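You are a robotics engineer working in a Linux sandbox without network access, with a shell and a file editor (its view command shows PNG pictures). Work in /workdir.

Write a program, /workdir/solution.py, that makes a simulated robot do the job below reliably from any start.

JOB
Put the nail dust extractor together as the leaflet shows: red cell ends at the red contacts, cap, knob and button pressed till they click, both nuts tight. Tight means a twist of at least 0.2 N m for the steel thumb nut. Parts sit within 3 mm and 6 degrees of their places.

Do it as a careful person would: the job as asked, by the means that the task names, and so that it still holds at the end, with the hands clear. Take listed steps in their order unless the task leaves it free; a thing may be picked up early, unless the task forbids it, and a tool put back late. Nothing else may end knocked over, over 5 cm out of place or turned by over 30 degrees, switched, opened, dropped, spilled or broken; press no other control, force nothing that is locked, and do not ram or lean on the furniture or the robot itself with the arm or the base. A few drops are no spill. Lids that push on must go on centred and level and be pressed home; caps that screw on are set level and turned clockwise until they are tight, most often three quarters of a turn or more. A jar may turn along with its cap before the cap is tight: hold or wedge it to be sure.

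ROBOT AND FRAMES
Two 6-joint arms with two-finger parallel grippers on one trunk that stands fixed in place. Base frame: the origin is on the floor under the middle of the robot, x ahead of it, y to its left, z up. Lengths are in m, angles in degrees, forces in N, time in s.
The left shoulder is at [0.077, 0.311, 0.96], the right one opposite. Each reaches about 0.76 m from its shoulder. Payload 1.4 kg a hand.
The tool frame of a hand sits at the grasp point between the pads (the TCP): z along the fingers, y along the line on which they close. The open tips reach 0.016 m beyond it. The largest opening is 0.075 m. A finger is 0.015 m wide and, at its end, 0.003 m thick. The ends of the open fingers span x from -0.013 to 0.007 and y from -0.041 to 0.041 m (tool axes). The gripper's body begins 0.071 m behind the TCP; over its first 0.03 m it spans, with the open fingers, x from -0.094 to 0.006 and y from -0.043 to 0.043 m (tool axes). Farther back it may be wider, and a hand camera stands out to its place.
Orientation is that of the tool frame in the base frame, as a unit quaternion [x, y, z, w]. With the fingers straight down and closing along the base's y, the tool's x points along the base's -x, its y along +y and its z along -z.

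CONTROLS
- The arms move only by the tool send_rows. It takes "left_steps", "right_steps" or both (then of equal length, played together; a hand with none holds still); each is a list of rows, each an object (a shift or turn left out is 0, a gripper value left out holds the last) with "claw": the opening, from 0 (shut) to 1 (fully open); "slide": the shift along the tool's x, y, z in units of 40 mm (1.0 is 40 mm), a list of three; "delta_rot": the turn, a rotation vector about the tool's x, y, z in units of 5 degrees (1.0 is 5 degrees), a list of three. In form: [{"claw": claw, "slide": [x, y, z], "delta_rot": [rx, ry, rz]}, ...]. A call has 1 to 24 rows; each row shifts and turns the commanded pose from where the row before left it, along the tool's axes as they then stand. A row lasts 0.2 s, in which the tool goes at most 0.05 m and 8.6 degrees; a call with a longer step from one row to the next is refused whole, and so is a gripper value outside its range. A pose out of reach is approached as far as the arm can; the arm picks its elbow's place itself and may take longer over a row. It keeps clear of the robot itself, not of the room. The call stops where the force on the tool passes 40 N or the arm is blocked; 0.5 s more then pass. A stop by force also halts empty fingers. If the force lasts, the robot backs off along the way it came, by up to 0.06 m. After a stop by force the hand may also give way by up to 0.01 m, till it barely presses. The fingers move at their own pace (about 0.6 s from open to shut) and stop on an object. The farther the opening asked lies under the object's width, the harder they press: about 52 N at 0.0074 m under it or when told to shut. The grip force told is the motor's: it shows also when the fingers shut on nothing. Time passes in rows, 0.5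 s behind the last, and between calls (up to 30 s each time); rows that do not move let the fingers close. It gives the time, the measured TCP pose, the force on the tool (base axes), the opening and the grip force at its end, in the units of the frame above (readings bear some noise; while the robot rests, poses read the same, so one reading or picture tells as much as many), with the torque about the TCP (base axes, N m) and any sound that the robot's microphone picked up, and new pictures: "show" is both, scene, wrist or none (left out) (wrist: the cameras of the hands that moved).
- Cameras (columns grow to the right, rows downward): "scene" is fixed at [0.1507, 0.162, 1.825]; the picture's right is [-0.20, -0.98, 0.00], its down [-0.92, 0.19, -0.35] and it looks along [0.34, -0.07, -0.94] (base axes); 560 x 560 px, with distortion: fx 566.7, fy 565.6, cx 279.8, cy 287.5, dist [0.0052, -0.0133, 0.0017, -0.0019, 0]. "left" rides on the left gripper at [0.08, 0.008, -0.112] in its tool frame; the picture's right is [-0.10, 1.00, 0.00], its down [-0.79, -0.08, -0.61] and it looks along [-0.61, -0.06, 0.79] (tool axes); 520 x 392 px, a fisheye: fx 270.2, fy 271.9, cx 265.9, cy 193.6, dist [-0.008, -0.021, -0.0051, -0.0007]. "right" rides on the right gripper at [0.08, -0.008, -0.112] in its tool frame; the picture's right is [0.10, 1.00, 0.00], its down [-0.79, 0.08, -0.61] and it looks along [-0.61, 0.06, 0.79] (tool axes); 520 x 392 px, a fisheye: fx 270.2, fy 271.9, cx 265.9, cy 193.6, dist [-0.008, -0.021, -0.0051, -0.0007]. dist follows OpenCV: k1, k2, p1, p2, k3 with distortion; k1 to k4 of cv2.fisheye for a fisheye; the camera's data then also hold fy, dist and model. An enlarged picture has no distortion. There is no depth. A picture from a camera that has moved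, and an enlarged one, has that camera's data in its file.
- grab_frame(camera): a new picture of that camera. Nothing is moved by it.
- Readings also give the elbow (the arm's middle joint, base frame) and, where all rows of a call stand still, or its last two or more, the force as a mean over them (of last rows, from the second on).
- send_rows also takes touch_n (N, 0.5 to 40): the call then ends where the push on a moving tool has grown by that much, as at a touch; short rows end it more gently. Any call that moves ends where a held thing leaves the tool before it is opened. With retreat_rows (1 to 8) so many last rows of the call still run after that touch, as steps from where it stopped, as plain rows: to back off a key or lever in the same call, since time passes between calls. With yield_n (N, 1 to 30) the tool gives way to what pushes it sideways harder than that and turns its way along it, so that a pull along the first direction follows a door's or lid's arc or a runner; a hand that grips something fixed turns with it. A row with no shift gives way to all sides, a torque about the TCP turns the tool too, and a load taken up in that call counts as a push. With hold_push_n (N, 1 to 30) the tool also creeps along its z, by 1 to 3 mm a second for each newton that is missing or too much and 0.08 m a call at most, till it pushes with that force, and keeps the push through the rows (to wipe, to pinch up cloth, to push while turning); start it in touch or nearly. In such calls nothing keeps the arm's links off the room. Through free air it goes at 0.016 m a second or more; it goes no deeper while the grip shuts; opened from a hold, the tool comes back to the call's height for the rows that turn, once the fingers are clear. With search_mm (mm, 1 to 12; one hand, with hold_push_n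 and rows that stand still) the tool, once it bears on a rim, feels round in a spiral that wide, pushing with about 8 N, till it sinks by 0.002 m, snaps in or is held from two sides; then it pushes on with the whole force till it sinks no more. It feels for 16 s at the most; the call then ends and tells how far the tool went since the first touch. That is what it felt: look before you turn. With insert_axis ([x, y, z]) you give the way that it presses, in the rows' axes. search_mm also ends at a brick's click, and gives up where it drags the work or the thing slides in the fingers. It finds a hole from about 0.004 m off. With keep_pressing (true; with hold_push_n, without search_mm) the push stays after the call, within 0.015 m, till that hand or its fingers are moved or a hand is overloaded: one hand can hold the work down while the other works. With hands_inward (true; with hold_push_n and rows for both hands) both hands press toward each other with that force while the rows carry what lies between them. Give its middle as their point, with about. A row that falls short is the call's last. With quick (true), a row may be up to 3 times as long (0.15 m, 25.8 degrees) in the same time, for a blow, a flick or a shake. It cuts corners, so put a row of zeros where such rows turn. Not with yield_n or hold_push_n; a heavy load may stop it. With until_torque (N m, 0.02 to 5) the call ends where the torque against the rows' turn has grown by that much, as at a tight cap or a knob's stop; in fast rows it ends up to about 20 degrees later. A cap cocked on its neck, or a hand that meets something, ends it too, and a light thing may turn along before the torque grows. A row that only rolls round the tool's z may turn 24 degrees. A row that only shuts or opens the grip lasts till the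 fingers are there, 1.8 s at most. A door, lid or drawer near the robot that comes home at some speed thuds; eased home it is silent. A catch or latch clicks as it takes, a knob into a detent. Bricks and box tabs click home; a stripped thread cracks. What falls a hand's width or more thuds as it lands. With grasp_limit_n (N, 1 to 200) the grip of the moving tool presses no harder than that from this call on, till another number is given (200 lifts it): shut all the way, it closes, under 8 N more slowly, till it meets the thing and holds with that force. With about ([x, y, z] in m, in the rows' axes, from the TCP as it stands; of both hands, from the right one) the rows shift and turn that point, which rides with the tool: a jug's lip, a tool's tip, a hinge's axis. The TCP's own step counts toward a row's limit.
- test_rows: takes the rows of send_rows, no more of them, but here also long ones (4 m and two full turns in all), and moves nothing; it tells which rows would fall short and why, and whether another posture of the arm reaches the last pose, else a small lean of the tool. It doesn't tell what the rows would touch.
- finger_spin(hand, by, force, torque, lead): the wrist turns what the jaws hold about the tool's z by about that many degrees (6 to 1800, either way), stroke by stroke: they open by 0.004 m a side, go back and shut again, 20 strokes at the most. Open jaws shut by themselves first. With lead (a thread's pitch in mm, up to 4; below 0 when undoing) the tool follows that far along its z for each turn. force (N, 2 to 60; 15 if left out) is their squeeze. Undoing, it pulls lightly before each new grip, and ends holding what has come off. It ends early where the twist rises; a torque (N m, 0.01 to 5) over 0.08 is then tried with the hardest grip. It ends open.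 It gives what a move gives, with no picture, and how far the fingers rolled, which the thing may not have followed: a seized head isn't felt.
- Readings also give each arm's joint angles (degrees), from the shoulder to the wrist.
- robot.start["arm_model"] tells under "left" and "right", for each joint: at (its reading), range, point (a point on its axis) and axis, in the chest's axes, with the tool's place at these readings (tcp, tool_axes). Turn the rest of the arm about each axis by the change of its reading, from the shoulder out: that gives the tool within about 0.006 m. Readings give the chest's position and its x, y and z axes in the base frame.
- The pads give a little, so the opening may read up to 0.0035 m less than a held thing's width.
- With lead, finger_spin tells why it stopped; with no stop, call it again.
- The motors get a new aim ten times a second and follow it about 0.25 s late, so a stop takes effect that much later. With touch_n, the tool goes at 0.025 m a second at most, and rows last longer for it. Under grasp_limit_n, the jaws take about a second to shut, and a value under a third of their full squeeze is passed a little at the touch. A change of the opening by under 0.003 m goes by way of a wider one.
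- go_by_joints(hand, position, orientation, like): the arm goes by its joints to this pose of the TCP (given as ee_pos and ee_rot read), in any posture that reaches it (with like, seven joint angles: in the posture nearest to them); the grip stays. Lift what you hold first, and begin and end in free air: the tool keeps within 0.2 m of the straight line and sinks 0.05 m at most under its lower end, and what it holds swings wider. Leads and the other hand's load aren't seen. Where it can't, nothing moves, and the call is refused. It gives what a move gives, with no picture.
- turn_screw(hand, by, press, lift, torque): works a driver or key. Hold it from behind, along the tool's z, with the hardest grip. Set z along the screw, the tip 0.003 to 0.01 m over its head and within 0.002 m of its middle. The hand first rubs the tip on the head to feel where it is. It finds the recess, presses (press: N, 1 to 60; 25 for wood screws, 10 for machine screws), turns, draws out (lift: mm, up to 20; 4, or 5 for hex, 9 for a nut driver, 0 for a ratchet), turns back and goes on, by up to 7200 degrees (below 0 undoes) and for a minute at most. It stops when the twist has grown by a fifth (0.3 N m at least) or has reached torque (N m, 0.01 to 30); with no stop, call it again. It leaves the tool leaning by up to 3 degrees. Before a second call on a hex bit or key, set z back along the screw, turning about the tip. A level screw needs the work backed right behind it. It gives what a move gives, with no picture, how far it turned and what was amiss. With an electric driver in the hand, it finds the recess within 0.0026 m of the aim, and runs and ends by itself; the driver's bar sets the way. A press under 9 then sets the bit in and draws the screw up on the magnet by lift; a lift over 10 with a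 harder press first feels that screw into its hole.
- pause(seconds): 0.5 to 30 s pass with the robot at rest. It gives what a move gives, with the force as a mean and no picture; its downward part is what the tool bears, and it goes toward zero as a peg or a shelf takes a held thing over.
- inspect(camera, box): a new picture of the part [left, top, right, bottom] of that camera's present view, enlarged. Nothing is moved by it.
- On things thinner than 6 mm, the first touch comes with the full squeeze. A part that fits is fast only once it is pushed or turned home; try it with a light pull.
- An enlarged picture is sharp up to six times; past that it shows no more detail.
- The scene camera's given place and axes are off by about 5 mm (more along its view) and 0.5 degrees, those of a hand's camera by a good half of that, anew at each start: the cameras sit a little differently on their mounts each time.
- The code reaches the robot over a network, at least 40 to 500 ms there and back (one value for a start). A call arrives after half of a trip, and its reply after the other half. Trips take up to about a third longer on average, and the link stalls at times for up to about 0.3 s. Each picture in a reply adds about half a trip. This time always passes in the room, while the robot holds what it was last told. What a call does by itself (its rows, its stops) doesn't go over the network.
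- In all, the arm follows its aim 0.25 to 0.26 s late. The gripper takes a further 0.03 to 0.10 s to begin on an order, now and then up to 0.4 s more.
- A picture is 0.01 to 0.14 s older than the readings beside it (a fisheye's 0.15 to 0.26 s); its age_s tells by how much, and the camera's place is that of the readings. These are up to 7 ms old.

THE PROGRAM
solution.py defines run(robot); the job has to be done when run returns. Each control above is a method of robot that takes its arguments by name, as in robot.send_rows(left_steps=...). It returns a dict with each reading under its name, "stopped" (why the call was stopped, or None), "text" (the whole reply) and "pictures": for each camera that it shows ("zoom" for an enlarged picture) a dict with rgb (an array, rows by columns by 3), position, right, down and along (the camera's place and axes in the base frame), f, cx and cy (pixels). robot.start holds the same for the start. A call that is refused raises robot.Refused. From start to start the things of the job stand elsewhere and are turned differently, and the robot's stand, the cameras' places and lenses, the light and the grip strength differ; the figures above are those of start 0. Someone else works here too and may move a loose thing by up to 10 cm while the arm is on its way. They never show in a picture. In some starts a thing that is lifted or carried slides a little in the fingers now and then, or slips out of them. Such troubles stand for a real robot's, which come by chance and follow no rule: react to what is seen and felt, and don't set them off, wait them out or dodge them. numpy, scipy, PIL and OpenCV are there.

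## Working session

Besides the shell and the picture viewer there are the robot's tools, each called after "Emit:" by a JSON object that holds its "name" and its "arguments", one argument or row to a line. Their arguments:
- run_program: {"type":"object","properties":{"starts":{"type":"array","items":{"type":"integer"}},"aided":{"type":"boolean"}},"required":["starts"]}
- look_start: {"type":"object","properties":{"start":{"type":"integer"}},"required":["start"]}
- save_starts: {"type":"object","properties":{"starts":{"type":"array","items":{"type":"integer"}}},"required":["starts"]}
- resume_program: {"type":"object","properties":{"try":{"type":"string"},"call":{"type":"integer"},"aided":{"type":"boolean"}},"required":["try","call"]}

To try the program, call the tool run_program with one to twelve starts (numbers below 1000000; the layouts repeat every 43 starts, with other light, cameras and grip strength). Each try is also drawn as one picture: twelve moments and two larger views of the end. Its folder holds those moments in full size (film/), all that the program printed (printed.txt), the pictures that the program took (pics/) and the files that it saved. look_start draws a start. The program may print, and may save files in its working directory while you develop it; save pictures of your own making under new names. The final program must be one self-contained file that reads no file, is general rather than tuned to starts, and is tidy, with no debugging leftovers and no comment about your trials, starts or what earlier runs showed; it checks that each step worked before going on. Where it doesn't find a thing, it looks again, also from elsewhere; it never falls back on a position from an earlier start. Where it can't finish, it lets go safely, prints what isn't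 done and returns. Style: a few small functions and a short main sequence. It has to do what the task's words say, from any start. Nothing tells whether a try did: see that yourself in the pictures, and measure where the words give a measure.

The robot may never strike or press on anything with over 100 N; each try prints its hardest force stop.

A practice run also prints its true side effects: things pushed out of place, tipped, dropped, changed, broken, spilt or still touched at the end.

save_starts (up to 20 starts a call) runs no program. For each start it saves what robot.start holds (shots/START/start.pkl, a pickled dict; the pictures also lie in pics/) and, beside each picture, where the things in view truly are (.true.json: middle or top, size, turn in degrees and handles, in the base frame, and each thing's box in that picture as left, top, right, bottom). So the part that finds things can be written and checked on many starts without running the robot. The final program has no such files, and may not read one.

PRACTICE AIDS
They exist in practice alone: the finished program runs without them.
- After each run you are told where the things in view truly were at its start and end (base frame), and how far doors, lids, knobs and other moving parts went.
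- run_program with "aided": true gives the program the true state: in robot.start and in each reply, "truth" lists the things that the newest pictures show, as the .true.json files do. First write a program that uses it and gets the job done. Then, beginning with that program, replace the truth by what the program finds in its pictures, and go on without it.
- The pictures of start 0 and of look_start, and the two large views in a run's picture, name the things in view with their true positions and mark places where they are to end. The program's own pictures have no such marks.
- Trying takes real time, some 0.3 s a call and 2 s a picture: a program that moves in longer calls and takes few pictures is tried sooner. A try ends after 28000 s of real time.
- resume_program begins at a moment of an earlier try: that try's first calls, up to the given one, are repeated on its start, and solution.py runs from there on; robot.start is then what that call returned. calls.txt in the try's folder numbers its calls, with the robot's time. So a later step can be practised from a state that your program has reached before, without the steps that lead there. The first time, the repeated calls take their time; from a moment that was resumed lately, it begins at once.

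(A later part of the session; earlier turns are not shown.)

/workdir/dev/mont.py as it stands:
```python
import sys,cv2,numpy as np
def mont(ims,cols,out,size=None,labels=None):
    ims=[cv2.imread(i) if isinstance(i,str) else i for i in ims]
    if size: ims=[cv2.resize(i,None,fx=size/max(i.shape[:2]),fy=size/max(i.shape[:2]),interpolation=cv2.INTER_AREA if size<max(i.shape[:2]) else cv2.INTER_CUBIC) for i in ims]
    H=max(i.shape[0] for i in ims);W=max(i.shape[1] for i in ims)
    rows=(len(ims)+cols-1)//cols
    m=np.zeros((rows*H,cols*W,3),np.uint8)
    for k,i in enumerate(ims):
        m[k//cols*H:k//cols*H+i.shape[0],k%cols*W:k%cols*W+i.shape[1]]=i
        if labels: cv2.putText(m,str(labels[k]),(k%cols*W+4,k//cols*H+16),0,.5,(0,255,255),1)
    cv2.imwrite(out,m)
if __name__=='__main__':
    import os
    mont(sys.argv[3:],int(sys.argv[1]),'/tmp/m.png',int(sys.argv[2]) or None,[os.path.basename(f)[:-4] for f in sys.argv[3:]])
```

```bash
cd /workdir; cat src/d_arm.py src/e_bench.py src/z_main.py
```

```text
# ---------------------------------------------------------------- calibration

def bend(q, errors):
    """What the true joint angles have beyond their readings: offsets, and a sag under the arm's weight."""
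    load = np.sin(pitches(q))
    return errors[:6] + [0, errors[6:8] @ load[:2], errors[8] * load[1], errors[9] * load[2], 0, 0]


def true_pose(side, q, errors):
    return frame(errors[10:13]) @ forward(side, q + bend(q, errors)) @ frame(errors[13:16], rot(*errors[16:]))


class Calibration:
    """A Kalman filter over the housing's pose and the errors of both arms."""

    DOUBT = np.r_[[2.5 * DEG] * 6, [0.7 * DEG] * 4, [3 * MM] * 3, [0.8 * MM] * 3, [0.3 * DEG] * 3]
    SLOT = {"left": slice(6, 25), "right": slice(25, 44)}

    def __init__(self):
        self.housing, self.errors = frame((0, 0, MAT_TOP)), {side: np.zeros(19) for side in SIGN}
        self.cov = np.diag(np.r_[np.zeros(6), self.DOUBT, self.DOUBT] ** 2)

    def loosen(self, shift, turn):
        """Allows for the housing to have slid by so many mm and degrees."""
        self.cov[:6, :6] += spread([shift, shift, 0], [0, 0, turn])

    def expect(self, side, q):
        """How the housing's apparent pose depends on the state, and its covariance."""
        pose = true_pose(side, q, self.errors[side])
        A = np.eye(6, 44)
        A[:, self.SLOT[side]] = derivative(lambda e: pose @ inv(true_pose(side, q, e)) @ self.housing, self.errors[side])
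        tool = A[:, self.SLOT[side]][:, 13:]
        return A, A @ self.cov @ A.T + tool @ spread(0.4, 0.12) @ tool.T

    def update(self, side, q, seen):
        A, cov = self.expect(side, q)
        gain = self.cov @ A.T @ inv(cov)
        step = gain @ offset(seen.pose, self.housing)
        self.cov -= gain @ (cov - seen.cov) @ gain.T
        self.housing = moved(self.housing, step[:6])
        self.errors = {name: self.errors[name] + step[slot] for name, slot in self.SLOT.items()}


# ---------------------------------------------------------------- the arms

STIFFNESS = np.array([80, 80, 80, 10, 10, 10])
FRICTION = np.array([0.45, 1.15, 1.1, 1.15, 1.05, 0.85]) * DEG
RUN_UP = np.array([-0.7, -1, 1, 1.3, 1.3, 1.3]) * DEG
TRAVEL_HEIGHT, WIDEST = 0.92, 75


def between(a, b, count):
    return [a + (b - a) * (k + 1) / count for k in range(count)]


def size_of(A, B):
    """A step's length in rows."""
    step = offset(B, A)
    return max(norm(step[:3]) / 0.045, norm(step[3:]) / (8 * DEG))


class Arm:
    """Moves one arm in true coordinates, leading each soft joint by the lag that its friction causes."""

    def __init__(self, robot, side, calibration):
        self.robot, self.side, self.calibration = robot, side, calibration
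        self.lens = robot.start["pictures"][side]
        self.mount = inv(read_pose(robot.start, side)) @ camera_pose(self.lens)
        self.lag = np.array([FRICTION, FRICTION])
        self.take(robot.start, resync=True)

    def take(self, reading, resync=False):
        self.reading, self.q = reading, read_joints(reading, self.side)
        self.opening = reading[self.side + "_grip_width"] / MM
        if resync or reading["stopped"]:
            self.aim, self.command = self.q, read_pose(reading, self.side)
        if reading["stopped"]: note(self.side, "STOP", reading["stopped"])  # dbg

    def pose_at(self, q):
        return true_pose(self.side, q, self.calibration.errors[self.side])

    @property
    def pose(self):
        return self.pose_at(self.q)

    def joints(self, T, margin=3 * DEG):
        """The readings at which the tool truly is at T; None if that is out of reach."""
        errors = self.calibration.errors[self.side]
        true = inverse(self.side, frame(-errors[10:13]) @ T @ inv(frame(errors[13:16], rot(*errors[16:]))))
        q = true - bend(true - bend(true, errors), errors)
        return q if leeway(q) > margin and true[2] > LOW[2] else None

    def leaning(self, T):
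        """Joints for the place of T, with the fingers tilted outward as far as the reach demands."""
        axis = unit(np.cross(T[:3, 3] - BASE[self.side], [0, 0, 1]))
        for lean in np.arange(0, 60) * DEG:
            q = self.joints(moved(T, np.r_[0, 0, 0, axis * lean]), 1.5 * DEG)
            if q is not None:
                return q
        raise Trouble("a place is out of reach")

    def rates(self, q, point):
        """How a point fixed to the tool shifts, and the tool turns, with each joint."""
        return derivative(lambda x: self.pose_at(x) @ frame(point), q)

    def rows(self, aims):
        """Rows that take the command through these joint angles, with what each of them aims at."""
        aim, command, rows = self.aim, self.command, []
        for goal in np.clip(aims, LOW, HIGH):
            count = int(max(1.1 * size_of(command, forward(self.side, goal)), np.abs(goal - aim).max() / (10 * DEG))) + 1
            for aim in between(aim, goal, count):
                step, command = inv(command) @ forward(self.side, aim), forward(self.side, aim)
                rows.append(({"slide": (step[:3, 3] / 0.04).tolist(),
                              "delta_rot": (rotvec(step[:3, :3]) / (5 * DEG)).tolist()}, aim, command))
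        return rows

    def send(self, rows, **options):
        self.take(self.robot.send_rows(**{self.side + "_steps": rows}, **options))

    def play(self, aims, **options):
        """Commands these joint angles in turn; False if the call was stopped."""
        rows = self.rows(aims)
        for start in range(0, len(rows), 24):
            batch = rows[start:start + 24]
            _, self.aim, self.command = batch[-1]
            self.send([row for row, _, _ in batch], **options)
            if self.reading["stopped"]:
                return False
        return True

    def lead(self, path):
        """The commands under which the joints keep to a path."""
        steps = np.diff([self.q, *path], axis=0)
        return list(path + np.where(steps > 0, self.lag[1], -self.lag[0]) * (np.abs(steps) > 0.02 * DEG))

    def follow(self, path, learn=False):
        """Runs a path of joint angles through free air."""
        aims, last = self.lead(path), path[-1] - [self.q, *path][max(len(path) - 4, 0)]
        if not self.play(aims + [aims[-1]] * 2 + [path[-1]]):
            raise Trouble("the arm was stopped: " + self.reading["stopped"])
        for j in np.flatnonzero(np.abs(last) > 0.5 * DEG) if learn else []:
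            lag = self.lag[int(last[j] > 0)]
            lag[j] = np.clip(lag[j] + 0.8 * np.sign(last[j]) * (path[-1][j] - self.q[j]), -FRICTION[j], 3 * FRICTION[j])

    def line(self, A, B, pace=0.02):
        """Joint angles along a straight line, for so many m a row."""
        step = offset(B, A)
        count = int(max(norm(step[:3]) / pace, norm(step[3:]) / (200 * DEG * pace))) + 2
        return [self.leaning(moved(A, part)) for part in between(np.zeros(6), step, count)]

    def go(self, goal, pace=0.02):
        self.follow(self.line(self.pose, goal, pace))

    def route(self, goal, height):
        """Joint angles that lead up to a height, across and down to the goal."""
        here = self.pose
        up = self.line(here, raised(here, height - here[2, 3]), 0.025) if here[2, 3] < height else [self.q]
        down = self.line(raised(goal, height - goal[2, 3]), goal, 0.025) if goal[2, 3] < height else []
        over = self.leaning(raised(goal, max(height - goal[2, 3], 0)))
        count = int(1.6 * max(size_of(self.pose_at(up[-1]), self.pose_at(over)), np.abs(over - up[-1]).max() / (9 * DEG))) + 2
        return up + [up[-1] + (over - up[-1]) * (1 - np.cos(a)) / 2 for a in between(0, np.pi, count)] + down

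    def travel(self, goal, height=TRAVEL_HEIGHT):
        self.follow(self.route(goal, height))

    def settle(self, aim, point, within):
        """Brings a point of the tool to within so far of its place at the aim. Stuck joints can't
        make small steps, so each backs off and takes a run-up; the wrist makes the finest mends."""
        J = self.rates(aim, point)
        for attempt in range(7):
            miss = J @ (aim - self.q)
            note("  settle", attempt, miss * U, (aim - self.q) / DEG)  # dbg
            if norm(miss[:2]) < within and abs(miss[2]) < 2.5 * within and norm(miss[3:]) < 0.7 * DEG:
                return
            goal = np.where(np.abs(aim - self.q) > np.array([0.25, 0.3, 0.3, 0, 0, 0.3]) * DEG, aim, self.q)
            for joints, axes in (([3, 4], [0, 1]), ([1, 3, 4], [0, 1, 2])):
                rest = J @ (aim - goal)
                if len(joints) == 2 or abs(rest[2]) > 1.5 * within or goal[1] != self.q[1]:
                    goal[joints] += np.linalg.solve(J[np.ix_(axes, joints)], rest[axes])
            goal = np.where(np.abs(goal - self.q) * norm(J[:3], axis=0).clip(0.1) > 0.4 * within, goal, self.q)
            start = goal + RUN_UP * (goal != self.q)
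            self.follow(between(self.q, start, 3) + between(start, goal, 4), learn=True)

        self.send([{"claw": float(np.clip(opening / WIDEST, 0, 1))}])

    def look(self, centre, radius):
        """An enlarged picture of a ball in the room."""
        pose, lens = self.pose @ self.mount, self.lens
        way = apply(inv(pose), centre)
        angle = np.arctan2(norm(way[:2]), way[2])
        angle *= 1 + lens["dist"] @ angle ** np.array([2, 4, 6, 8])
        middle = np.array([lens["cx"], lens["cy"]]) + lens["f"] * angle * unit(way[:2])
        half = int(np.clip(lens["f"] * np.arctan(radius / norm(way)), 44, 150))
        left, top = np.clip(middle - half, 0, np.array(lens["rgb"].shape[1::-1]) - 2 * half).astype(int).tolist()
        reply = self.robot.inspect(camera=self.side, box=[left, top, left + 2 * half, top + 2 * half])
        return View(reply["pictures"]["zoom"], pose, [(gripper_shape(round(self.opening)), self.pose)])

    def jump(self, T):
        """Goes to a pose as it reads, by the joints; this also tells where the command stands."""
        self.take(self.robot.go_by_joints(hand=self.side, position=T[:3, 3].tolist(),
                                          orientation=Rotation.from_matrix(T[:3, :3]).as_quat().tolist()))
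        if not self.reading["stopped"]:
            self.aim, self.command = inverse(self.side, T), T
# ---------------------------------------------------------------- the bench

PARKS = [(0.27, 0.36, 0.99), (0.2, 0.52, 1.0), (0.3, 0.2, 1.0)]


class Bench:
    """The arms, and what is known of the things in front of them."""

    def __init__(self, robot):
        self.robot, self.calibration = robot, Calibration()
        self.arms = {side: Arm(robot, side, self.calibration) for side in SIGN}
        self.loose, self.placed = [], []

    @property
    def housing(self):
        return self.calibration.housing


def park_pose(arm, place=PARKS[0]):
    return hand_pose(np.array(place) * [1, SIGN[arm.side], 1], 15 * SIGN[arm.side])


def spot_housing(bench):
    """Finds the housing roughly in the scene camera, moving the arms if they hide it."""
    middle, fits = np.array([0.46, 0.02, MAT_TOP]), []
    for place in PARKS:
        for arm in bench.arms.values():
            arm.jump(park_pose(arm, place if arm.side == "left" else PARKS[0]))
        size = bench.robot.start["pictures"]["scene"]["rgb"].shape
        picture = bench.robot.inspect(camera="scene", box=[0, 0, size[1], size[0]])["pictures"]["zoom"]
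        view = View(picture, camera_pose(picture))
        found = search(HOUSING, [frame(middle) @ spot(yaw=yaw) for yaw in range(0, 360, 5)],
                       Chart(view, raised(frame(middle), 0.04), 0.42, 3 * MM))
        fits += [fit(HOUSING, T, [view], spread([20, 20, 10], [0.7, 0.7, 5]), (3, 2, 1.2)) for _, T in found[:4]]
        best = max(fits, key=lambda f: f.support)
        note("scene", best.support, best.pose[:3, 3] * 1e3, yaw_of(best.pose) / DEG); keep("scene", view, [(HOUSING, best.pose)])  # dbg
        if best.support > 0.43:
            break
    bench.calibration.housing = frame((*best.pose[:2, 3], MAT_TOP), rot(z=yaw_of(best.pose)))
    bench.calibration.loosen(15, 1.5)


def viewpoint(arm, centre, distance, yaw=0, tilt=-15):
    """A pose from which the camera sees a place past the fingertips, as steeply as the arm allows."""
    way = centre - BASE[arm.side]
    for lean, nearer, share in product(range(tilt, 50, 5), (0, 0.04), (1, 0.5, 0)):
        T = hand_pose(centre, share * np.arctan2(way[1], way[0]) / DEG + yaw, lean)
        T = T @ frame((distance - nearer) * np.array([np.sin(18 * DEG), 0, -np.cos(18 * DEG)]) - arm.mount[:3, 3])
        if arm.joints(T, 6 * DEG) is not None and T[0, 3] > 0.24 and (T @ arm.mount)[0, 3] > 0.16 and T[2, 3] > 0.89:
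            return T
    return None


def sight_housing(bench, arm, view):
    """Fits the housing in a picture and learns from it; gives its pose as this hand finds it here, or None."""
    before, calibration = arm.pose, bench.calibration
    _, cov = calibration.expect(arm.side, arm.q)
    if np.sqrt(np.trace(cov[:3, :3])) > 4 * MM:
        seen = refit(HOUSING, bench.housing, view, apply(bench.housing, np.array([0, 0, 0.03])), 0.16, 0.08, cov, range(-9, 10, 3))
    else:
        seen = fit(HOUSING, bench.housing, [view], cov, (10, 5, 2.5, 1.2))
    note("housing", arm.side, seen.support, offset(seen.pose, bench.housing) * U, "sd", np.sqrt(np.diag(cov)) * U); keep("housing", view, [(HOUSING, seen.pose)], prior=bench.housing, cov=cov, q=arm.q, side=arm.side)  # dbg
    if seen.support < 0.4:
        return None
    calibration.update(arm.side, arm.q, seen)
    return arm.pose @ inv(before) @ seen.pose


def calibrate_mount(arm):
    """Finds where the camera truly sits on the hand, from the outline of the open fingers."""
    tips = np.array([0, 0, 0.005])
    view = arm.look(apply(arm.pose, tips), 0.056)
    view.pose, view.eye, view.blockers = arm.mount, arm.mount[:3, 3], []
    seen = refit(OPEN_FINGERS, np.eye(4), view, tips, 0.06, 0.012, spread(3, 0.1))
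    note("mount", arm.side, seen.support, offset(seen.pose, np.eye(4)) * U); keep("fingers", view, [(OPEN_FINGERS, seen.pose)])  # dbg
    return seen


def calibrate(bench, arm):
    """Shows the hand's camera its own fingers and the housing from several postures."""
    arm.set_grip(WIDEST)
    fits = []
    for x, y in ((0.3, 0.3), (0.4, 0.4), (0.36, 0.2), (0.42, 0.3)):
        arm.travel(hand_pose((x, y * SIGN[arm.side], 0.95), 0, 10))
        fits.append(calibrate_mount(arm))
        if fits[-1].support > 0.62:
            break
    arm.mount = inv(max(fits, key=lambda f: f.support).pose) @ arm.mount
    arm.set_grip(0)
    middle, sightings = bench.housing[:3, 3] + [0, 0, 0.03], 0
    for distance, yaw, tilt in ((0.33, 0, -10), (0.3, -50, 10), (0.25, 0, 25), (0.28, 50, -5), (0.33, 20, 15), (0.26, -20, 0)):
        T = viewpoint(arm, middle, distance, yaw, tilt)
        if T is not None and sightings < 4:
            arm.travel(T)
            sightings += sight_housing(bench, arm, arm.look(middle, 0.16)) is not None
    if sightings < 3:
        raise Trouble(f"the {arm.side} camera does not find the housing")


def survey(bench, arm):
    """Pictures of the table on this arm's side of the housing."""
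    views = []
    for x, y in ((-0.16, 0), (-0.12, 0.2), (0.1, 0.2), (0.1, 0.43), (-0.12, 0.43)):
        centre = bench.housing[:3, 3] + [x, y * SIGN[arm.side], 0]
        T = viewpoint(arm, centre, 0.37)
        if T is None: note("no viewpoint", centre)  # dbg
        if T is not None:
            arm.travel(T)
            views.append(arm.look(centre, 0.17))
            keep("survey", views[-1], centre=centre, housing=bench.housing)  # dbg
    return views
def run(robot):  # dbg
    try: main(robot)  # dbg
    except Exception: import traceback; note(traceback.format_exc()); print("EXC")  # dbg
def main(robot):
    LOG["robot"] = robot  # dbg
    pickle.dump(robot.start.get("truth"), open("truth.pkl", "wb"))  # dbg
    bench = Bench(robot)
    spot_housing(bench)
    for arm in bench.arms.values():
        calibrate(bench, arm)
        note(bench.calibration.errors[arm.side][:10] / DEG, bench.calibration.errors[arm.side][10:16] / MM)
        survey(bench, arm)
        rng = np.random.default_rng(0)
        for k in range(3):
            T = hand_pose(bench.housing[:3, 3] + [rng.uniform(-.08, .05), rng.uniform(-.05, .05), .15], rng.uniform(-30, 30), 10)
            arm.travel(T)
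            arm.settle(arm.leaning(T), np.array([0, 0, .02]), .35 * MM)
            sight_housing(bench, arm, arm.look(bench.housing[:3, 3] + [0, 0, .03], .12))
        arm.travel(park_pose(arm))
    note(bench.housing)
```

```bash
cd /workdir; for s in 2 12; do echo == $s; grep -v "kept\|settle" runs/010_start$s/log.txt | cut -c1-200 | tail -22; tail -5 runs/010_start$s/calls.txt | cut -c1-300; done; echo; grep -v kept runs/010_start0/log.txt | cut -c1-170
```

```text
== 2
48|4 housing left 0.53 [ 0.78  0.65 -0.79  0.06  0.12  0.09] sd [0.94 0.77 0.65 0.21 0.2  0.14]
55|4 housing left 0.54 [-1.03  1.47 -0.66  0.09  0.1   0.05] sd [0.67 0.67 0.53 0.17 0.16 0.14]
59|4 mount right 0.65 [-1.68 -0.28 -0.71  0.04 -0.04  0.  ]
62|5 housing right 0.54 [-4.72 29.52 22.93  5.58 -3.13 -0.2 ] sd [30.07 31.59 32.05  3.49  3.78  3.69]
64|5 housing right 0.52 [-3.9   1.93  0.78  0.44 -0.48 -0.13] sd [1.73 1.78 1.62 0.44 0.51 0.23]
66|5 housing right 0.55 [-0.23 -0.74 -0.36  0.36 -0.22 -0.03] sd [1.27 1.07 0.65 0.23 0.25 0.17]
68|5 housing right 0.09 [-0.79  1.12 -0.23  0.09  0.13 -0.03] sd [0.96 0.92 0.73 0.2  0.21 0.15]
70|5 housing right 0.53 [ 1.48  2.67  0.65  0.3  -0.06  0.04] sd [0.94 0.94 0.6  0.21 0.22 0.15]
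70|5 [-2.08  1.41 -1.77  6.15 -2.06  0.5   0.45  0.21 -0.17  0.62] [ 3.45  2.51 -1.6  -0.98  1.66  0.96]
88|5 right STOP stopped in row 10 (right hand): the force on the tool passed its limit at 40 N (the readings are from after the stop); the commanded pose is now the measured one
88|5 Traceback (most recent call last):
  File "solution.py", line 767, in run
    try: main(robot)  # dbg
         ~~~~^^^^^^^
  File "solution.py", line 782, in main
    ~~~~~~~~~~^^^^^^^^^^^^^^^^^^^^^^^^^^^^^^^^^^^^^^^^^^^^^^^^^
    self.follow(between(self.q, start, 3) + between(start, goal, 4), learn=True)
    ~~~~~~~~~~~^^^^^^^^^^^^^^^^^^^^^^^^^^^^^^^^^^^^^^^^^^^^^^^^^^^^^^^^^^^^^^^^^
  File "solution.py", line 586, in follow
    raise Trouble("the arm was stopped: " + self.reading["stopped"])
<run_path>.Trouble: the arm was stopped: stopped in row 10 (right hand): the force on the tool passed its limit at 40 N (the readings are from after the stop); the commanded pose is now the measured o

84 172.0 s send_rows
85 174.8 s send_rows
86 177.4 s send_rows
87 180.0 s send_rows
88 183.2 s send_rows
== 12
45|3 housing left 0.66 [ 3.51  1.    0.7   0.02 -0.01  0.14] sd [1.28 0.83 0.72 0.2  0.2  0.14]
54|3 housing left 0.65 [ 0.46  1.11 -1.08  0.13  0.01  0.11] sd [0.68 0.68 0.52 0.16 0.16 0.14]
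58|3 mount right 0.75 [ 1.15  1.34  2.33  0.05 -0.02 -0.05]
61|3 housing right 0.68 [ 5.49  7.75 16.15  3.86 -2.27 -1.92] sd [30.76 32.67 37.47  3.54  3.74  3.65]
63|3 housing right 0.68 [ 2.72  1.98  2.9   0.22 -0.32  0.08] sd [1.2  1.33 1.61 0.28 0.27 0.2 ]
65|4 housing right 0.67 [ 0.05  0.67  1.63  0.18 -0.16  0.08] sd [0.9  0.88 0.78 0.23 0.23 0.16]
65|4 [ 0.39  2.32 -3.73  5.21 -1.58  0.51  0.52  0.19 -0.3   0.37] [ 1.72 -0.41  2.69 -0.14 -0.01 -0.12]
77|4 right STOP stopped in row 2 (right hand): the force on the tool passed its limit at 40 N (the readings are from after the stop); the commanded pose is now the measured one
77|4 Traceback (most recent call last):
  File "solution.py", line 767, in run
    try: main(robot)  # dbg
         ~~~~^^^^^^^
  File "solution.py", line 781, in main
    arm.travel(T)
    ~~~~~~~~~~^^^
  File "solution.py", line 610, in travel
    self.follow(self.route(goal, height))
    ~~~~~~~~~~~^^^^^^^^^^^^^^^^^^^^^^^^^^
  File "solution.py", line 586, in follow
    raise Trouble("the arm was stopped: " + self.reading["stopped"])
<run_path>.Trouble: the arm was stopped: stopped in row 2 (right hand): the force on the tool passed its limit at 40 N (the readings are from after the stop); the commanded pose is now the measured on

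73 153.6 s inspect
74 156.6 s send_rows
75 156.7 s inspect
76 162.3 s send_rows
77 163.8 s send_rows

3|1 scene 0.62 [562.57  22.66 749.77] -0.35
6|1 mount left 0.72 [ 0.71  4.68 -5.85 -0.11 -0.04  0.06]
9|2 housing left 0.66 [ 2.76 -0.11 -0.26  0.51 -0.5   1.17] sd [33.25 34.07 31.46  3.11  4.1   3.85]
11|2 housing left 0.67 [-0.14 -0.72  1.01 -0.18  0.06  0.02] sd [2.19 1.69 2.18 0.47 0.45 0.2 ]
13|2 housing left 0.67 [ 0.66 -2.13  0.75 -0.23 -0.04 -0.05] sd [1.17 1.14 0.68 0.29 0.24 0.17]
15|2 housing left 0.66 [-0.1   0.43  1.01  0.34  0.    0.04] sd [1.61 1.16 1.07 0.34 0.42 0.17]
15|2 [ 0.48 -0.86  0.61 -0.68 -1.13 -1.34  0.68  0.2   0.2   0.19] [-0.04  0.12  1.68 -0.41 -0.13  0.02]
27|2   settle 0 [ -3.11   3.54 -11.8    0.88   1.18   0.25] [ 0.08 -0.52  3.23 -1.24  0.21  0.08]
28|2   settle 1 [ 1.06 -0.23  2.72 -0.31 -0.27  0.06] [ 0.07 -0.2  -0.1  -0.1  -0.12  0.05]
29|2   settle 2 [ 0.82 -1.37  2.84 -0.57 -0.25 -0.11] [ 0.05 -0.37  0.27 -0.41 -0.4   0.04]
30|2   settle 3 [-2.16  1.1  -0.01  0.08  0.49 -0.01] [ 0.05 -0.3   0.43  0.34 -0.19  0.05]
31|2   settle 4 [ 3.03 -1.47  7.27 -0.71 -0.8   0.07] [ 0.09  0.19 -1.68  0.43 -0.18  0.08]
32|2   settle 5 [ -5.15   3.69 -11.52   0.84   1.77   0.04] [ 0.11  0.11  1.72  0.12 -0.2   0.03]
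33|2   settle 6 [-2.1   1.9  -2.17  0.09  0.76  0.03] [ 0.16 -0.    0.24  0.46 -0.34  0.04]
35|2 housing left 0.68 [-0.19 -0.2  -0.33  0.05  0.03  0.04] sd [1.36 1.25 0.8  0.2  0.22 0.15]
36|3   settle 0 [ 0.91  0.75 -3.86  0.17  0.17  0.77] [ 0.11  0.49 -0.06 -0.11  0.14  0.65]
37|3   settle 1 [ 0.63  0.13 -3.38 -0.17  0.33 -0.11] [ 0.17  0.48 -0.14 -0.17 -0.34 -0.24]
38|3   settle 2 [ 0.1   0.    1.41 -0.24  0.3  -0.13] [ 0.14  0.55 -1.36  0.92 -0.38 -0.23]
39|3   settle 3 [ 0.64 -0.27 -1.07 -0.36  0.2  -0.13] [ 0.16  0.26 -0.24 -0.06 -0.44 -0.25]
40|3   settle 4 [ 3.18 -0.72  2.98 -0.69 -0.39 -0.04] [ 0.26  0.26 -1.17  0.19 -0.45 -0.26]
41|3   settle 5 [ 3.07 -0.92  0.46 -0.15 -0.6  -0.23] [ 0.01  0.25 -0.58 -0.31  0.14 -0.26]
42|3   settle 6 [-0.94  2.16 -0.24  0.24  0.44 -0.07] [ 0.16  0.21 -0.34  0.6  -0.03 -0.24]
44|3 housing left 0.67 [-1.39 -0.29 -0.62  0.06  0.22 -0.09] sd [0.92 0.82 0.6  0.21 0.21 0.14]
45|3   settle 0 [ 4.76 -2.02 13.48 -0.96 -1.79 -0.72] [ 0.11 -1.3   0.01 -0.82 -0.4  -0.73]
46|3   settle 1 [ 4.87 -1.61  9.99 -1.02 -1.45  0.05] [ 0.17 -0.88 -0.08 -0.8  -0.3   0.  ]
47|3   settle 2 [ 3.69 -1.72 12.54 -1.17 -1.16 -0.02] [ 0.2  -0.53 -1.41  0.38 -0.58  0.02]
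48|3   settle 3 [ 4.45 -0.89 12.19 -1.27 -1.14  0.08] [ 0.34 -0.46 -1.45  0.32 -0.68  0.01]
49|3   settle 4 [ 1.    0.55  2.07 -0.15 -0.33  0.08] [ 0.09 -0.51  0.63 -0.48  0.02 -0.01]
50|3   settle 5 [ 3.33 -1.71  5.46 -0.81 -0.87 -0.04] [ 0.12 -0.39 -0.17 -0.59 -0.37 -0.01]
51|3   settle 6 [ 3.87 -2.14  9.23 -1.03 -1.09 -0.02] [ 0.13 -0.32 -1.1  -0.02 -0.47  0.03]
53|3 housing left 0.67 [-0.28  0.58 -0.14  0.09  0.01  0.02] sd [0.59 0.64 0.51 0.16 0.16 0.14]
58|3 mount right 0.72 [-3.08  0.94  0.02  0.   -0.01  0.02]
61|3 housing right 0.63 [ 9.16 23.22 12.94  4.18 -1.98 -2.18] sd [29.69 32.06 32.03  3.24  3.99  3.68]
63|3 housing right 0.65 [-0.97  2.47  2.61  0.37 -0.63  0.07] sd [1.72 1.74 1.63 0.42 0.52 0.22]
65|3 housing right 0.63 [-1.68 -3.6  -0.84 -0.01  0.07 -0.11] sd [1.27 0.97 0.73 0.23 0.25 0.17]
67|4 housing right 0.65 [-0.52  0.84  0.31  0.45  0.27 -0.1 ] sd [0.87 0.92 0.65 0.25 0.25 0.15]
67|4 [-0.71 -0.24 -0.84  4.64 -1.05  2.73  0.74  0.24 -0.06 -0.67] [ 0.98  0.49 -3.47 -1.13  0.59  1.1 ]
79|4   settle 0 [-3.62  1.    7.58  0.38 -0.11 -0.26] [ 0.21 -2.22  2.73 -0.7   0.07 -0.54]
80|4   settle 1 [ 3.46  2.29  8.58  0.21 -1.79  0.04] [ 0.27 -1.76  2.01 -1.9  -0.71  0.05]
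81|4   settle 2 [ 0.98  2.57 17.47  0.8  -1.58  0.24] [ 0.19 -2.1   0.68 -0.33 -0.03  0.07]
82|4   settle 3 [-0.91  0.2   7.87 -0.32 -0.65  0.07] [ 0.26 -0.78 -0.18  0.54 -0.62  0.05]
83|4   settle 4 [-3.48 -0.75 -9.74 -0.91  1.16  0.14] [ 0.18  1.2  -0.6   0.83 -0.24  0.06]
84|4   settle 5 [ 0.77  2.02 -2.36 -0.29 -0.3   0.19] [ 0.27  0.55 -0.52 -0.17 -0.4   0.08]
85|4   settle 6 [-2.83 -0.86 -8.26 -0.61  1.1   0.12] [ 0.06  1.13 -0.73  0.83  0.02  0.07]
87|4 housing right 0.65 [ 4.2   2.93  0.39 -0.04  0.26  0.13] sd [0.96 1.18 0.79 0.2  0.22 0.15]
88|4   settle 0 [ -7.46  -5.03 -12.37  -1.71   2.18   0.38] [0.05 0.85 0.66 1.28 0.13 0.3 ]
89|4   settle 1 [ 8.34  7.34 20.26  2.22 -3.04  0.41] [ 0.1  -0.82 -2.41 -0.58 -0.04  0.35]
90|4   settle 2 [ 7.92  5.77 19.51  1.85 -2.94 -0.07] [ 0.1  -1.02 -1.9  -0.57 -0.41 -0.02]
91|4   settle 3 [ 3.06  1.56  6.06  0.44 -1.08 -0.11] [ 0.05 -0.   -1.22  0.09 -0.36 -0.04]
92|4   settle 4 [ 1.94  1.88  3.12  0.35 -0.65 -0.  ] [ 0.08  0.64 -1.88  0.51 -0.15 -0.03]
93|4   settle 5 [ 4.74  4.31 12.91  1.22 -1.9  -0.02] [ 0.13 -0.34 -1.93  0.01 -0.26 -0.06]
94|4   settle 6 [ 6.47  4.57 19.25  1.61 -2.59 -0.11] [ 0.08 -0.82 -2.33  0.09 -0.4  -0.06]
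96|4 housing right 0.18 [-0.56 -0.84 -0.12 -0.02 -0.02 -0.07] sd [0.75 0.68 0.64 0.16 0.16 0.14]
97|4   settle 0 [ -2.11  -2.06 -17.94  -0.75   1.77  -0.72] [-0.08  1.94 -0.49  0.52 -0.05 -0.72]
98|4   settle 1 [ 4.4   3.68 10.09  1.33 -1.34  0.1 ] [-0.07 -0.64 -0.27 -0.95  0.42 -0.06]
99|4   settle 2 [-1.81 -1.37 -5.3  -0.26  0.88 -0.08] [-0.09  0.69 -0.51  0.72  0.23 -0.13]
100|4   settle 3 [ -5.16  -3.43 -11.91  -0.84   1.61  -0.07] [-0.06 -0.7   3.4  -0.86  0.14 -0.1 ]
101|4   settle 4 [-1.57 -1.31 -3.05 -0.17  0.52 -0.06] [-0.06 -0.31  1.1  -0.25  0.12 -0.07]
102|4   settle 5 [-0.96 -1.12  7.17  0.23  0.1  -0.09] [-0.11  0.13 -1.9   1.74  0.22 -0.11]
103|4   settle 6 [ 1.47  1.08  1.21  0.56 -0.12 -0.01] [-0.12  0.26 -0.61 -0.04  0.41 -0.12]
105|4 housing right 0.66 [ 1.58 -1.61 -1.14 -0.23  0.02  0.01] sd [1.12 0.83 0.57 0.18 0.2  0.14]
107|4 [[ 1.    0.01  0.    0.56]
 [-0.01  1.    0.    0.02]
 [ 0.    0.    1.    0.75]
 [ 0.    0.    0.    1.  ]]
```

```bash
cd /workdir; cat dev/d.py dev/show.py; ls runs/010_start2
```

```text
import sys,pickle,time,json,glob; sys.path.insert(0,'/workdir'); sys.path.insert(0,'/workdir/dev')
from solution import *
from mont import mont
np.set_printoptions(precision=2,suppress=True,linewidth=200)
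U=np.array([1e3]*3+[1/DEG]*3)
def draw(view,items,scale=1,text=None):
    im=cv2.resize(view.rgb[:,:,::-1].copy(),None,fx=scale,fy=scale,interpolation=cv2.INTER_CUBIC)
    im=(255*(im/255.)**.75).astype(np.uint8)
    for k,(sh,T) in enumerate(items):
        for p in (view.project(view.edges(sh,T,5000)[0])+.5)*scale-.5: cv2.circle(im,tuple((p*16).astype(int)),12,[(255,0,255),(0,255,255),(255,255,0)][k%3],-1,cv2.LINE_AA,4)
    if text: cv2.putText(im,text,(4,16),0,.55,(0,0,0),3); cv2.putText(im,text,(4,16),0,.55,(0,255,255),1)
    return im
def load(run,name='data'): return pickle.load(open(f'/workdir/runs/{run}/{name}.pkl','rb'))
import solution as _S
def shape_of(tag):
    if tag is None: return None
    if isinstance(tag,tuple): return gripper_shape(tag[1])
    return {'housing':HOUSING,'fingers':OPEN_FINGERS}.get(tag) or [k for k in _S.KINDS if k.name==tag][0].shape
def kept(path):
    path=path[:-4] if path[-4]=='.' else path
    d=pickle.load(open(path+'.pkl','rb')); pic=dict(rgb=cv2.imread(path+'.png')[:,:,::-1].copy(),f=d['f'],cx=d['c'][0],cy=d['c'][1])
    d['view']=View(pic,d['pose'],[(shape_of(t),T) for t,T in d['blockers']]); d['items']=[(shape_of(t),T) for t,T in d['items']]; d['name']=path.split('/')[-3][4:]+' '+path.split('/')[-1]
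    return d
def views(run,pat='*'): return [kept(f) for f in sorted(glob.glob(f'/workdir/runs/{run}/views/{pat}.pkl'))]
from d import *
# show.py cols size run:pattern ...
ims=[draw(k['view'],k['items'],1,k['name']) for a in sys.argv[3:] for k in views(*a.split(':'))]
mont(ims,int(sys.argv[1]),'/tmp/m.png',int(sys.argv[2]) or None)
calls.txt
film
film.png
log.txt
pics
printed.txt
solution.py
truth.pkl
views
```

```bash
cd /workdir; for s in 5 16; do echo == $s; grep "settle\|scene" runs/010_start$s/log.txt | grep -v kept| cut -c1-120 | head -46; done; for s in 2 4 10 12 17; do grep " scene " runs/010_start$s/log.txt; done
```

```text
== 5
3|1 scene 0.31 [ 568.26 -143.78  746.56] -54.47
6|2 scene 0.38 [525.45  17.92 746.29] 0.44
9|3 scene 0.55 [526.8   17.02 745.77] 0.55
33|4   settle 0 [-1.5   0.57  3.66  0.33  0.09  0.02] [-0.12  0.79 -2.49  1.96  0.27  0.04]
34|4   settle 1 [-4.43  1.98  0.92  0.66  0.86 -0.11] [-0.1   0.73 -1.95  2.29  0.08 -0.05]
35|4   settle 2 [-0.71  0.54 -0.44  0.26  0.15  0.04] [-0.04  0.31 -0.59  0.54  0.16  0.02]
36|4   settle 3 [ 3.27 -1.78  6.05 -0.54 -1.1   0.06] [-0.02 -0.61  0.12 -0.72  0.16  0.02]
37|4   settle 4 [ 6.34 -3.56  7.66 -0.83 -1.73  0.07] [-0.04  0.29 -1.87 -0.31  0.26  0.01]
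38|4   settle 5 [-1.57 -0.06 -3.59  0.36  0.46 -0.1 ] [-0.11  0.69 -0.68  0.57  0.05 -0.01]
39|4   settle 6 [ 1.49 -1.33  5.97 -0.33 -1.01 -0.  ] [-0.13 -1.68  2.22 -1.55  0.29  0.01]
42|4   settle 0 [10.65 -4.37 10.97 -1.28 -2.76  0.45] [ 0.08 -0.8  -1.05 -1.19  0.35  0.34]
43|4   settle 1 [ 1.04 -1.96  1.46 -0.85 -0.49 -0.12] [ 0.05 -0.69  0.93 -1.13 -0.49 -0.13]
44|4   settle 2 [-0.51  0.47 -0.06 -0.06 -0.24 -0.24] [-0.02 -0.6   1.08 -0.76  0.05 -0.23]
45|4   settle 3 [-0.14  0.    4.62 -0.13 -0.34 -0.26] [-0.04 -0.58 -0.01  0.19  0.04 -0.23]
46|4   settle 4 [ 0.15 -0.18  5.11 -0.15 -0.32 -0.25] [-0.03 -0.44 -0.37  0.42  0.02 -0.23]
47|4   settle 5 [ 1.12 -0.77  2.19 -0.28 -0.54 -0.2 ] [-0.03 -0.48  0.36 -0.53  0.03 -0.18]
48|4   settle 6 [ 2.77 -0.18  5.25 -0.43 -0.66 -0.06] [ 0.16 -0.37 -0.53  0.06 -0.05 -0.22]
51|5   settle 0 [ -8.4    3.99 -19.85   1.58   3.25  -0.64] [ 0.03  3.81 -3.59  3.38 -0.32 -0.6 ]
52|5   settle 1 [ -5.54   2.48 -15.36   1.11   2.27   0.02] [-0.02  2.74 -2.31  2.14 -0.06  0.06]
53|5   settle 2 [ 1.52 -0.55  2.39 -0.14 -0.27  0.01] [ 0.02  1.44 -3.4   1.65 -0.01 -0.01]
54|5   settle 3 [ 1.18 -0.92  4.94 -0.32 -0.39  0.02] [ 0.01  0.99 -3.06  1.58 -0.09  0.04]
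55|5   settle 4 [ 2.2  -0.68  8.42 -0.37 -0.74  0.06] [ 0.04  1.27 -4.38  2.27  0.02  0.02]
56|5   settle 5 [-1.02 -0.07  2.   -0.05  0.14 -0.04] [-0.02  0.3  -1.09  0.89 -0.11  0.01]
57|5   settle 6 [ 3.61 -0.9  14.36 -0.78 -1.52  0.11] [ 0.08 -0.69 -1.71  0.67  0.03  0.02]
85|6   settle 0 [-0.2   1.2  -6.22 -0.08  0.62 -0.46] [ 0.07  1.52 -1.66  0.8   0.06 -0.58]
86|6   settle 1 [-1.55 -0.53 -7.41 -0.58  0.75 -0.22] [ 0.1   1.01 -0.49  0.45 -0.22 -0.26]
87|6   settle 2 [-0.79 -0.75 -5.79 -0.52  0.41 -0.3 ] [ 0.08  0.49  0.24 -0.07 -0.35 -0.29]
88|6   settle 3 [ 4.04  2.29  8.42  0.63 -1.33 -0.24] [ 0.06 -0.34 -0.95 -0.14 -0.2  -0.25]
89|6   settle 4 [ 0.27  0.89  3.32  0.04 -0.38 -0.18] [ 0.14 -0.16 -0.39  0.24 -0.24 -0.26]
90|6   settle 5 [ 4.27  2.51  9.17  0.47 -1.35 -0.25] [ 0.12  0.33 -2.46  0.77 -0.37 -0.28]
91|6   settle 6 [ 3.7   1.55 12.33  0.56 -1.42 -0.33] [ 0.05 -0.34 -1.87  0.74 -0.33 -0.3 ]
94|6   settle 0 [ 1.85  2.38  3.18  0.6  -0.68  0.54] [ 0.06 -0.55  0.43 -0.81  0.13  0.46]
95|6   settle 1 [ 3.64  3.71  9.02  0.96 -1.21 -0.06] [ 0.07  0.87 -3.74  1.33 -0.08 -0.11]
96|6   settle 2 [ 6.41  4.67 21.69  2.06 -2.66 -0.15] [-0.01 -2.33 -0.18 -0.85 -0.19 -0.1 ]
97|6   settle 3 [ 5.3   4.67 10.21  1.2  -1.65 -0.08] [ 0.07  0.77 -3.77  0.97 -0.19 -0.11]
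98|6   settle 4 [ 1.14  1.16 -6.56 -0.46  0.15 -0.07] [ 0.11  2.46 -3.39  1.35 -0.29 -0.11]
99|6   settle 5 [ 6.4   5.72 23.09  1.98 -2.69 -0.1 ] [ 0.11 -0.45 -4.27  1.39 -0.28 -0.15]
100|6   settle 6 [-0.25 -1.66 -0.35 -0.4  -0.07 -0.19] [ 0.01 -0.58  1.21 -0.42 -0.39 -0.11]
103|6   settle 0 [-0.51 -1.34 -0.25  0.4  -0.08 -0.58] [-0.13 -2.26  4.59 -2.57  0.06 -0.52]
104|6   settle 1 [ 3.76  3.08 12.61  1.36 -1.23  0.15] [-0.12 -0.74 -0.89 -0.16  0.49  0.06]
105|6   settle 2 [ 4.7   2.43 11.86  1.25 -1.36  0.01] [-0.16 -0.71 -0.77 -0.35  0.3   0.04]
106|6   settle 3 [ 2.99  1.66  7.84  0.97 -0.89  0.01] [-0.14 -0.82  0.21 -0.67  0.33  0.  ]
107|6   settle 4 [ 5.62  3.08 10.82  1.35 -1.43  0.07] [-0.18 -0.41 -1.08 -0.47  0.38  0.1 ]
108|6   settle 5 [-1.19 -0.25  2.05  0.43  0.59  0.2 ] [-0.21  0.38 -1.29  1.13  0.8   0.07]
109|6   settle 6 [-1.68  0.35 -5.77  0.13  1.05  0.29] [-0.14  1.12 -1.1   0.76  0.82  0.08]
== 16
3|2 scene 0.65 [415.04 -35.68 752.21] -0.36
25|3   settle 0 [ 0.15 -0.51  8.84 -0.52 -0.49 -0.28] [-0.02 -0.6  -0.88  0.75 -0.07 -0.25]
26|3   settle 1 [-2.03  2.01 -0.    0.27  0.31 -0.32] [ 0.   -0.95  1.87 -0.52 -0.07 -0.32]
27|3   settle 2 [ 1.19 -0.19  6.4  -0.5  -0.54  0.04] [ 0.07 -0.78  0.05 -0.01  0.01 -0.03]
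28|3   settle 3 [ 3.86 -2.86  5.7  -0.92 -0.99 -0.03] [ 0.06 -0.05 -1.22 -0.1   0.01 -0.09]
29|3   settle 4 [-2.01 -0.03  2.41 -0.25  0.43 -0.15] [ 0.02 -0.21 -0.16  0.49 -0.5  -0.09]
30|3   settle 5 [ 1.56 -0.61  1.01 -0.35 -0.41 -0.02] [ 0.06 -0.65  1.05 -0.94  0.02 -0.09]
31|3   settle 6 [-3.95  3.81 -5.31  0.76  1.16 -0.02] [ 0.1  -0.5   2.22 -0.34 -0.28 -0.07]
34|3   settle 0 [-0.46  0.61  3.25  0.14  0.16  0.43] [ 0.03 -0.08 -0.62  0.98  0.01  0.41]
35|3   settle 1 [ 0.92 -1.04  4.01 -0.03 -0.13  0.24] [-0.04  0.03 -0.98  0.88  0.09  0.28]
36|3   settle 2 [ 2.31 -2.38  3.1  -0.34 -0.46  0.23] [-0.04  0.03 -0.77  0.21  0.1   0.27]
37|3   settle 3 [ 1.17 -1.28  1.87 -0.17 -0.23  0.28] [-0.03  0.03 -0.48  0.22  0.06  0.31]
38|3   settle 4 [ 0.18 -0.14  1.11  0.12 -0.01 -0.03] [-0.04  0.08 -0.39  0.38  0.09  0.  ]
39|3   settle 5 [ 0.45 -0.08 -1.49 -0.02 -0.13 -0.01] [ 0.    0.03  0.29 -0.44  0.08 -0.02]
40|3   settle 6 [ 0.15 -0.96 -1.82 -0.17 -0.1  -0.06] [-0.06  0.06  0.34 -0.59 -0.04  0.  ]
43|3   settle 0 [ -2.24   1.61 -12.16   0.91   1.24  -0.54] [ 0.    1.36  0.34 -0.21 -0.16 -0.53]
44|3   settle 1 [-0.51  1.69 -8.89  0.84  0.92 -0.01] [ 0.09  1.35 -0.39  0.28  0.05 -0.11]
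45|3   settle 2 [ -0.18   0.69 -10.38   0.56   0.86  -0.03] [ 0.1   1.29  0.05 -0.33 -0.13 -0.11]
46|3   settle 3 [-1.32  0.45 -3.96  0.21  0.61 -0.14] [ 0.03  0.46  0.08  0.05 -0.25 -0.14]
47|3   settle 4 [-0.06 -0.02 -0.89 -0.21  0.22 -0.06] [ 0.12  0.04  0.15 -0.16 -0.33 -0.13]
48|3   settle 5 [-0.05  0.07 -0.98 -0.2   0.23 -0.05] [ 0.12  0.04  0.15 -0.16 -0.32 -0.13]
49|3   settle 6 [ 0.83 -0.93  4.59 -0.71 -0.32 -0.07] [ 0.11 -0.64  0.12 -0.2  -0.37 -0.14]
79|4   settle 0 [ 1.77  0.76 -2.32 -0.19 -0.12 -0.42] [ 0.05  0.55 -0.41 -0.08 -0.26 -0.46]
80|4   settle 1 [ 1.46  0.72 -2.23 -0.31 -0.15 -0.18] [ 0.12  0.53 -0.39 -0.06 -0.37 -0.28]
81|4   settle 2 [ 0.74  0.76 -0.23 -0.29 -0.32 -0.14] [ 0.21  0.15 -0.22  0.   -0.45 -0.31]
82|4   settle 3 [ 0.32 -0.02 -0.26 -0.45 -0.14  0.2 ] [ 0.17  0.23 -0.34  0.23 -0.45  0.07]
84|4   settle 0 [ 0.05  1.96  2.21  0.42 -0.37  0.69] [ 0.18 -0.34  0.05 -0.29  0.1   0.49]
85|4   settle 1 [ 0.17  0.41  1.19 -0.1  -0.41  0.03] [ 0.18 -0.17 -0.01 -0.02 -0.38 -0.1 ]
86|4   settle 2 [-0.3   0.86  0.62 -0.04 -0.28  0.05] [ 0.21 -0.1   0.02 -0.07 -0.25 -0.12]
87|4   settle 3 [-0.06  1.38  0.64 -0.01 -0.33  0.08] [ 0.24 -0.03 -0.09 -0.08 -0.27 -0.12]
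88|4   settle 4 [-0.29 -0.37 -0.66 -0.65 -0.39  0.1 ] [ 0.32  0.13 -0.08  0.15 -0.76 -0.1 ]
89|4   settle 5 [-1.46 -0.28 -2.38 -0.51  0.29  0.04] [ 0.18  0.42 -0.13  0.28 -0.17 -0.12]
90|4   settle 6 [-0.37  1.62  2.07  0.13 -0.28  0.08] [ 0.24 -0.17 -0.21  0.1  -0.14 -0.14]
93|4   settle 0 [ 0.87  1.16 -4.73 -0.1   0.29 -0.57] [-0.01  0.88 -0.49 -0.04  0.02 -0.58]
94|4   settle 1 [ 0.03 -0.66 -2.94 -0.23  0.35 -0.09] [-0.08  0.49 -0.21  0.14  0.04 -0.01]
95|4   settle 2 [-0.88  0.44 -1.34 -0.03  0.48 -0.02] [-0.01  0.45 -0.5   0.45  0.27 -0.05]
96|4   settle 3 [ 2.05  0.56  2.33  0.3  -0.4  -0.08] [-0.1  -0.11 -0.32 -0.07 -0.01  0.02]
97|4   settle 4 [ 0.14  1.23  3.21  0.38 -0.   -0.06] [-0.01 -0.06 -0.62  0.45  0.28 -0.09]
98|5   settle 5 [ 2.35  2.27  3.98  0.54 -0.51 -0.07] [-0.   -0.04 -0.83  0.14  0.09 -0.08]
99|5   settle 6 [ 0.   -1.16 -0.65 -0.09  0.1  -0.14] [-0.11 -0.04  0.21 -0.04 -0.01 -0.03]
3|2 scene 0.40 [ 346.92 -102.2   746.43] -89.81
6|3 scene 0.47 [510.21  76.38 745.92] -178.99
3|2 scene 0.48 [421.17 -93.2  751.18] 0.16
3|1 scene 0.38 [377.13  39.27 741.4 ] -0.29
6|3 scene 0.54 [375.73  40.26 742.16] -0.04
3|1 scene 0.56 [573.37 124.34 745.34] -0.08
3|1 scene 0.61 [522.64  23.75 741.56] 174.78
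```

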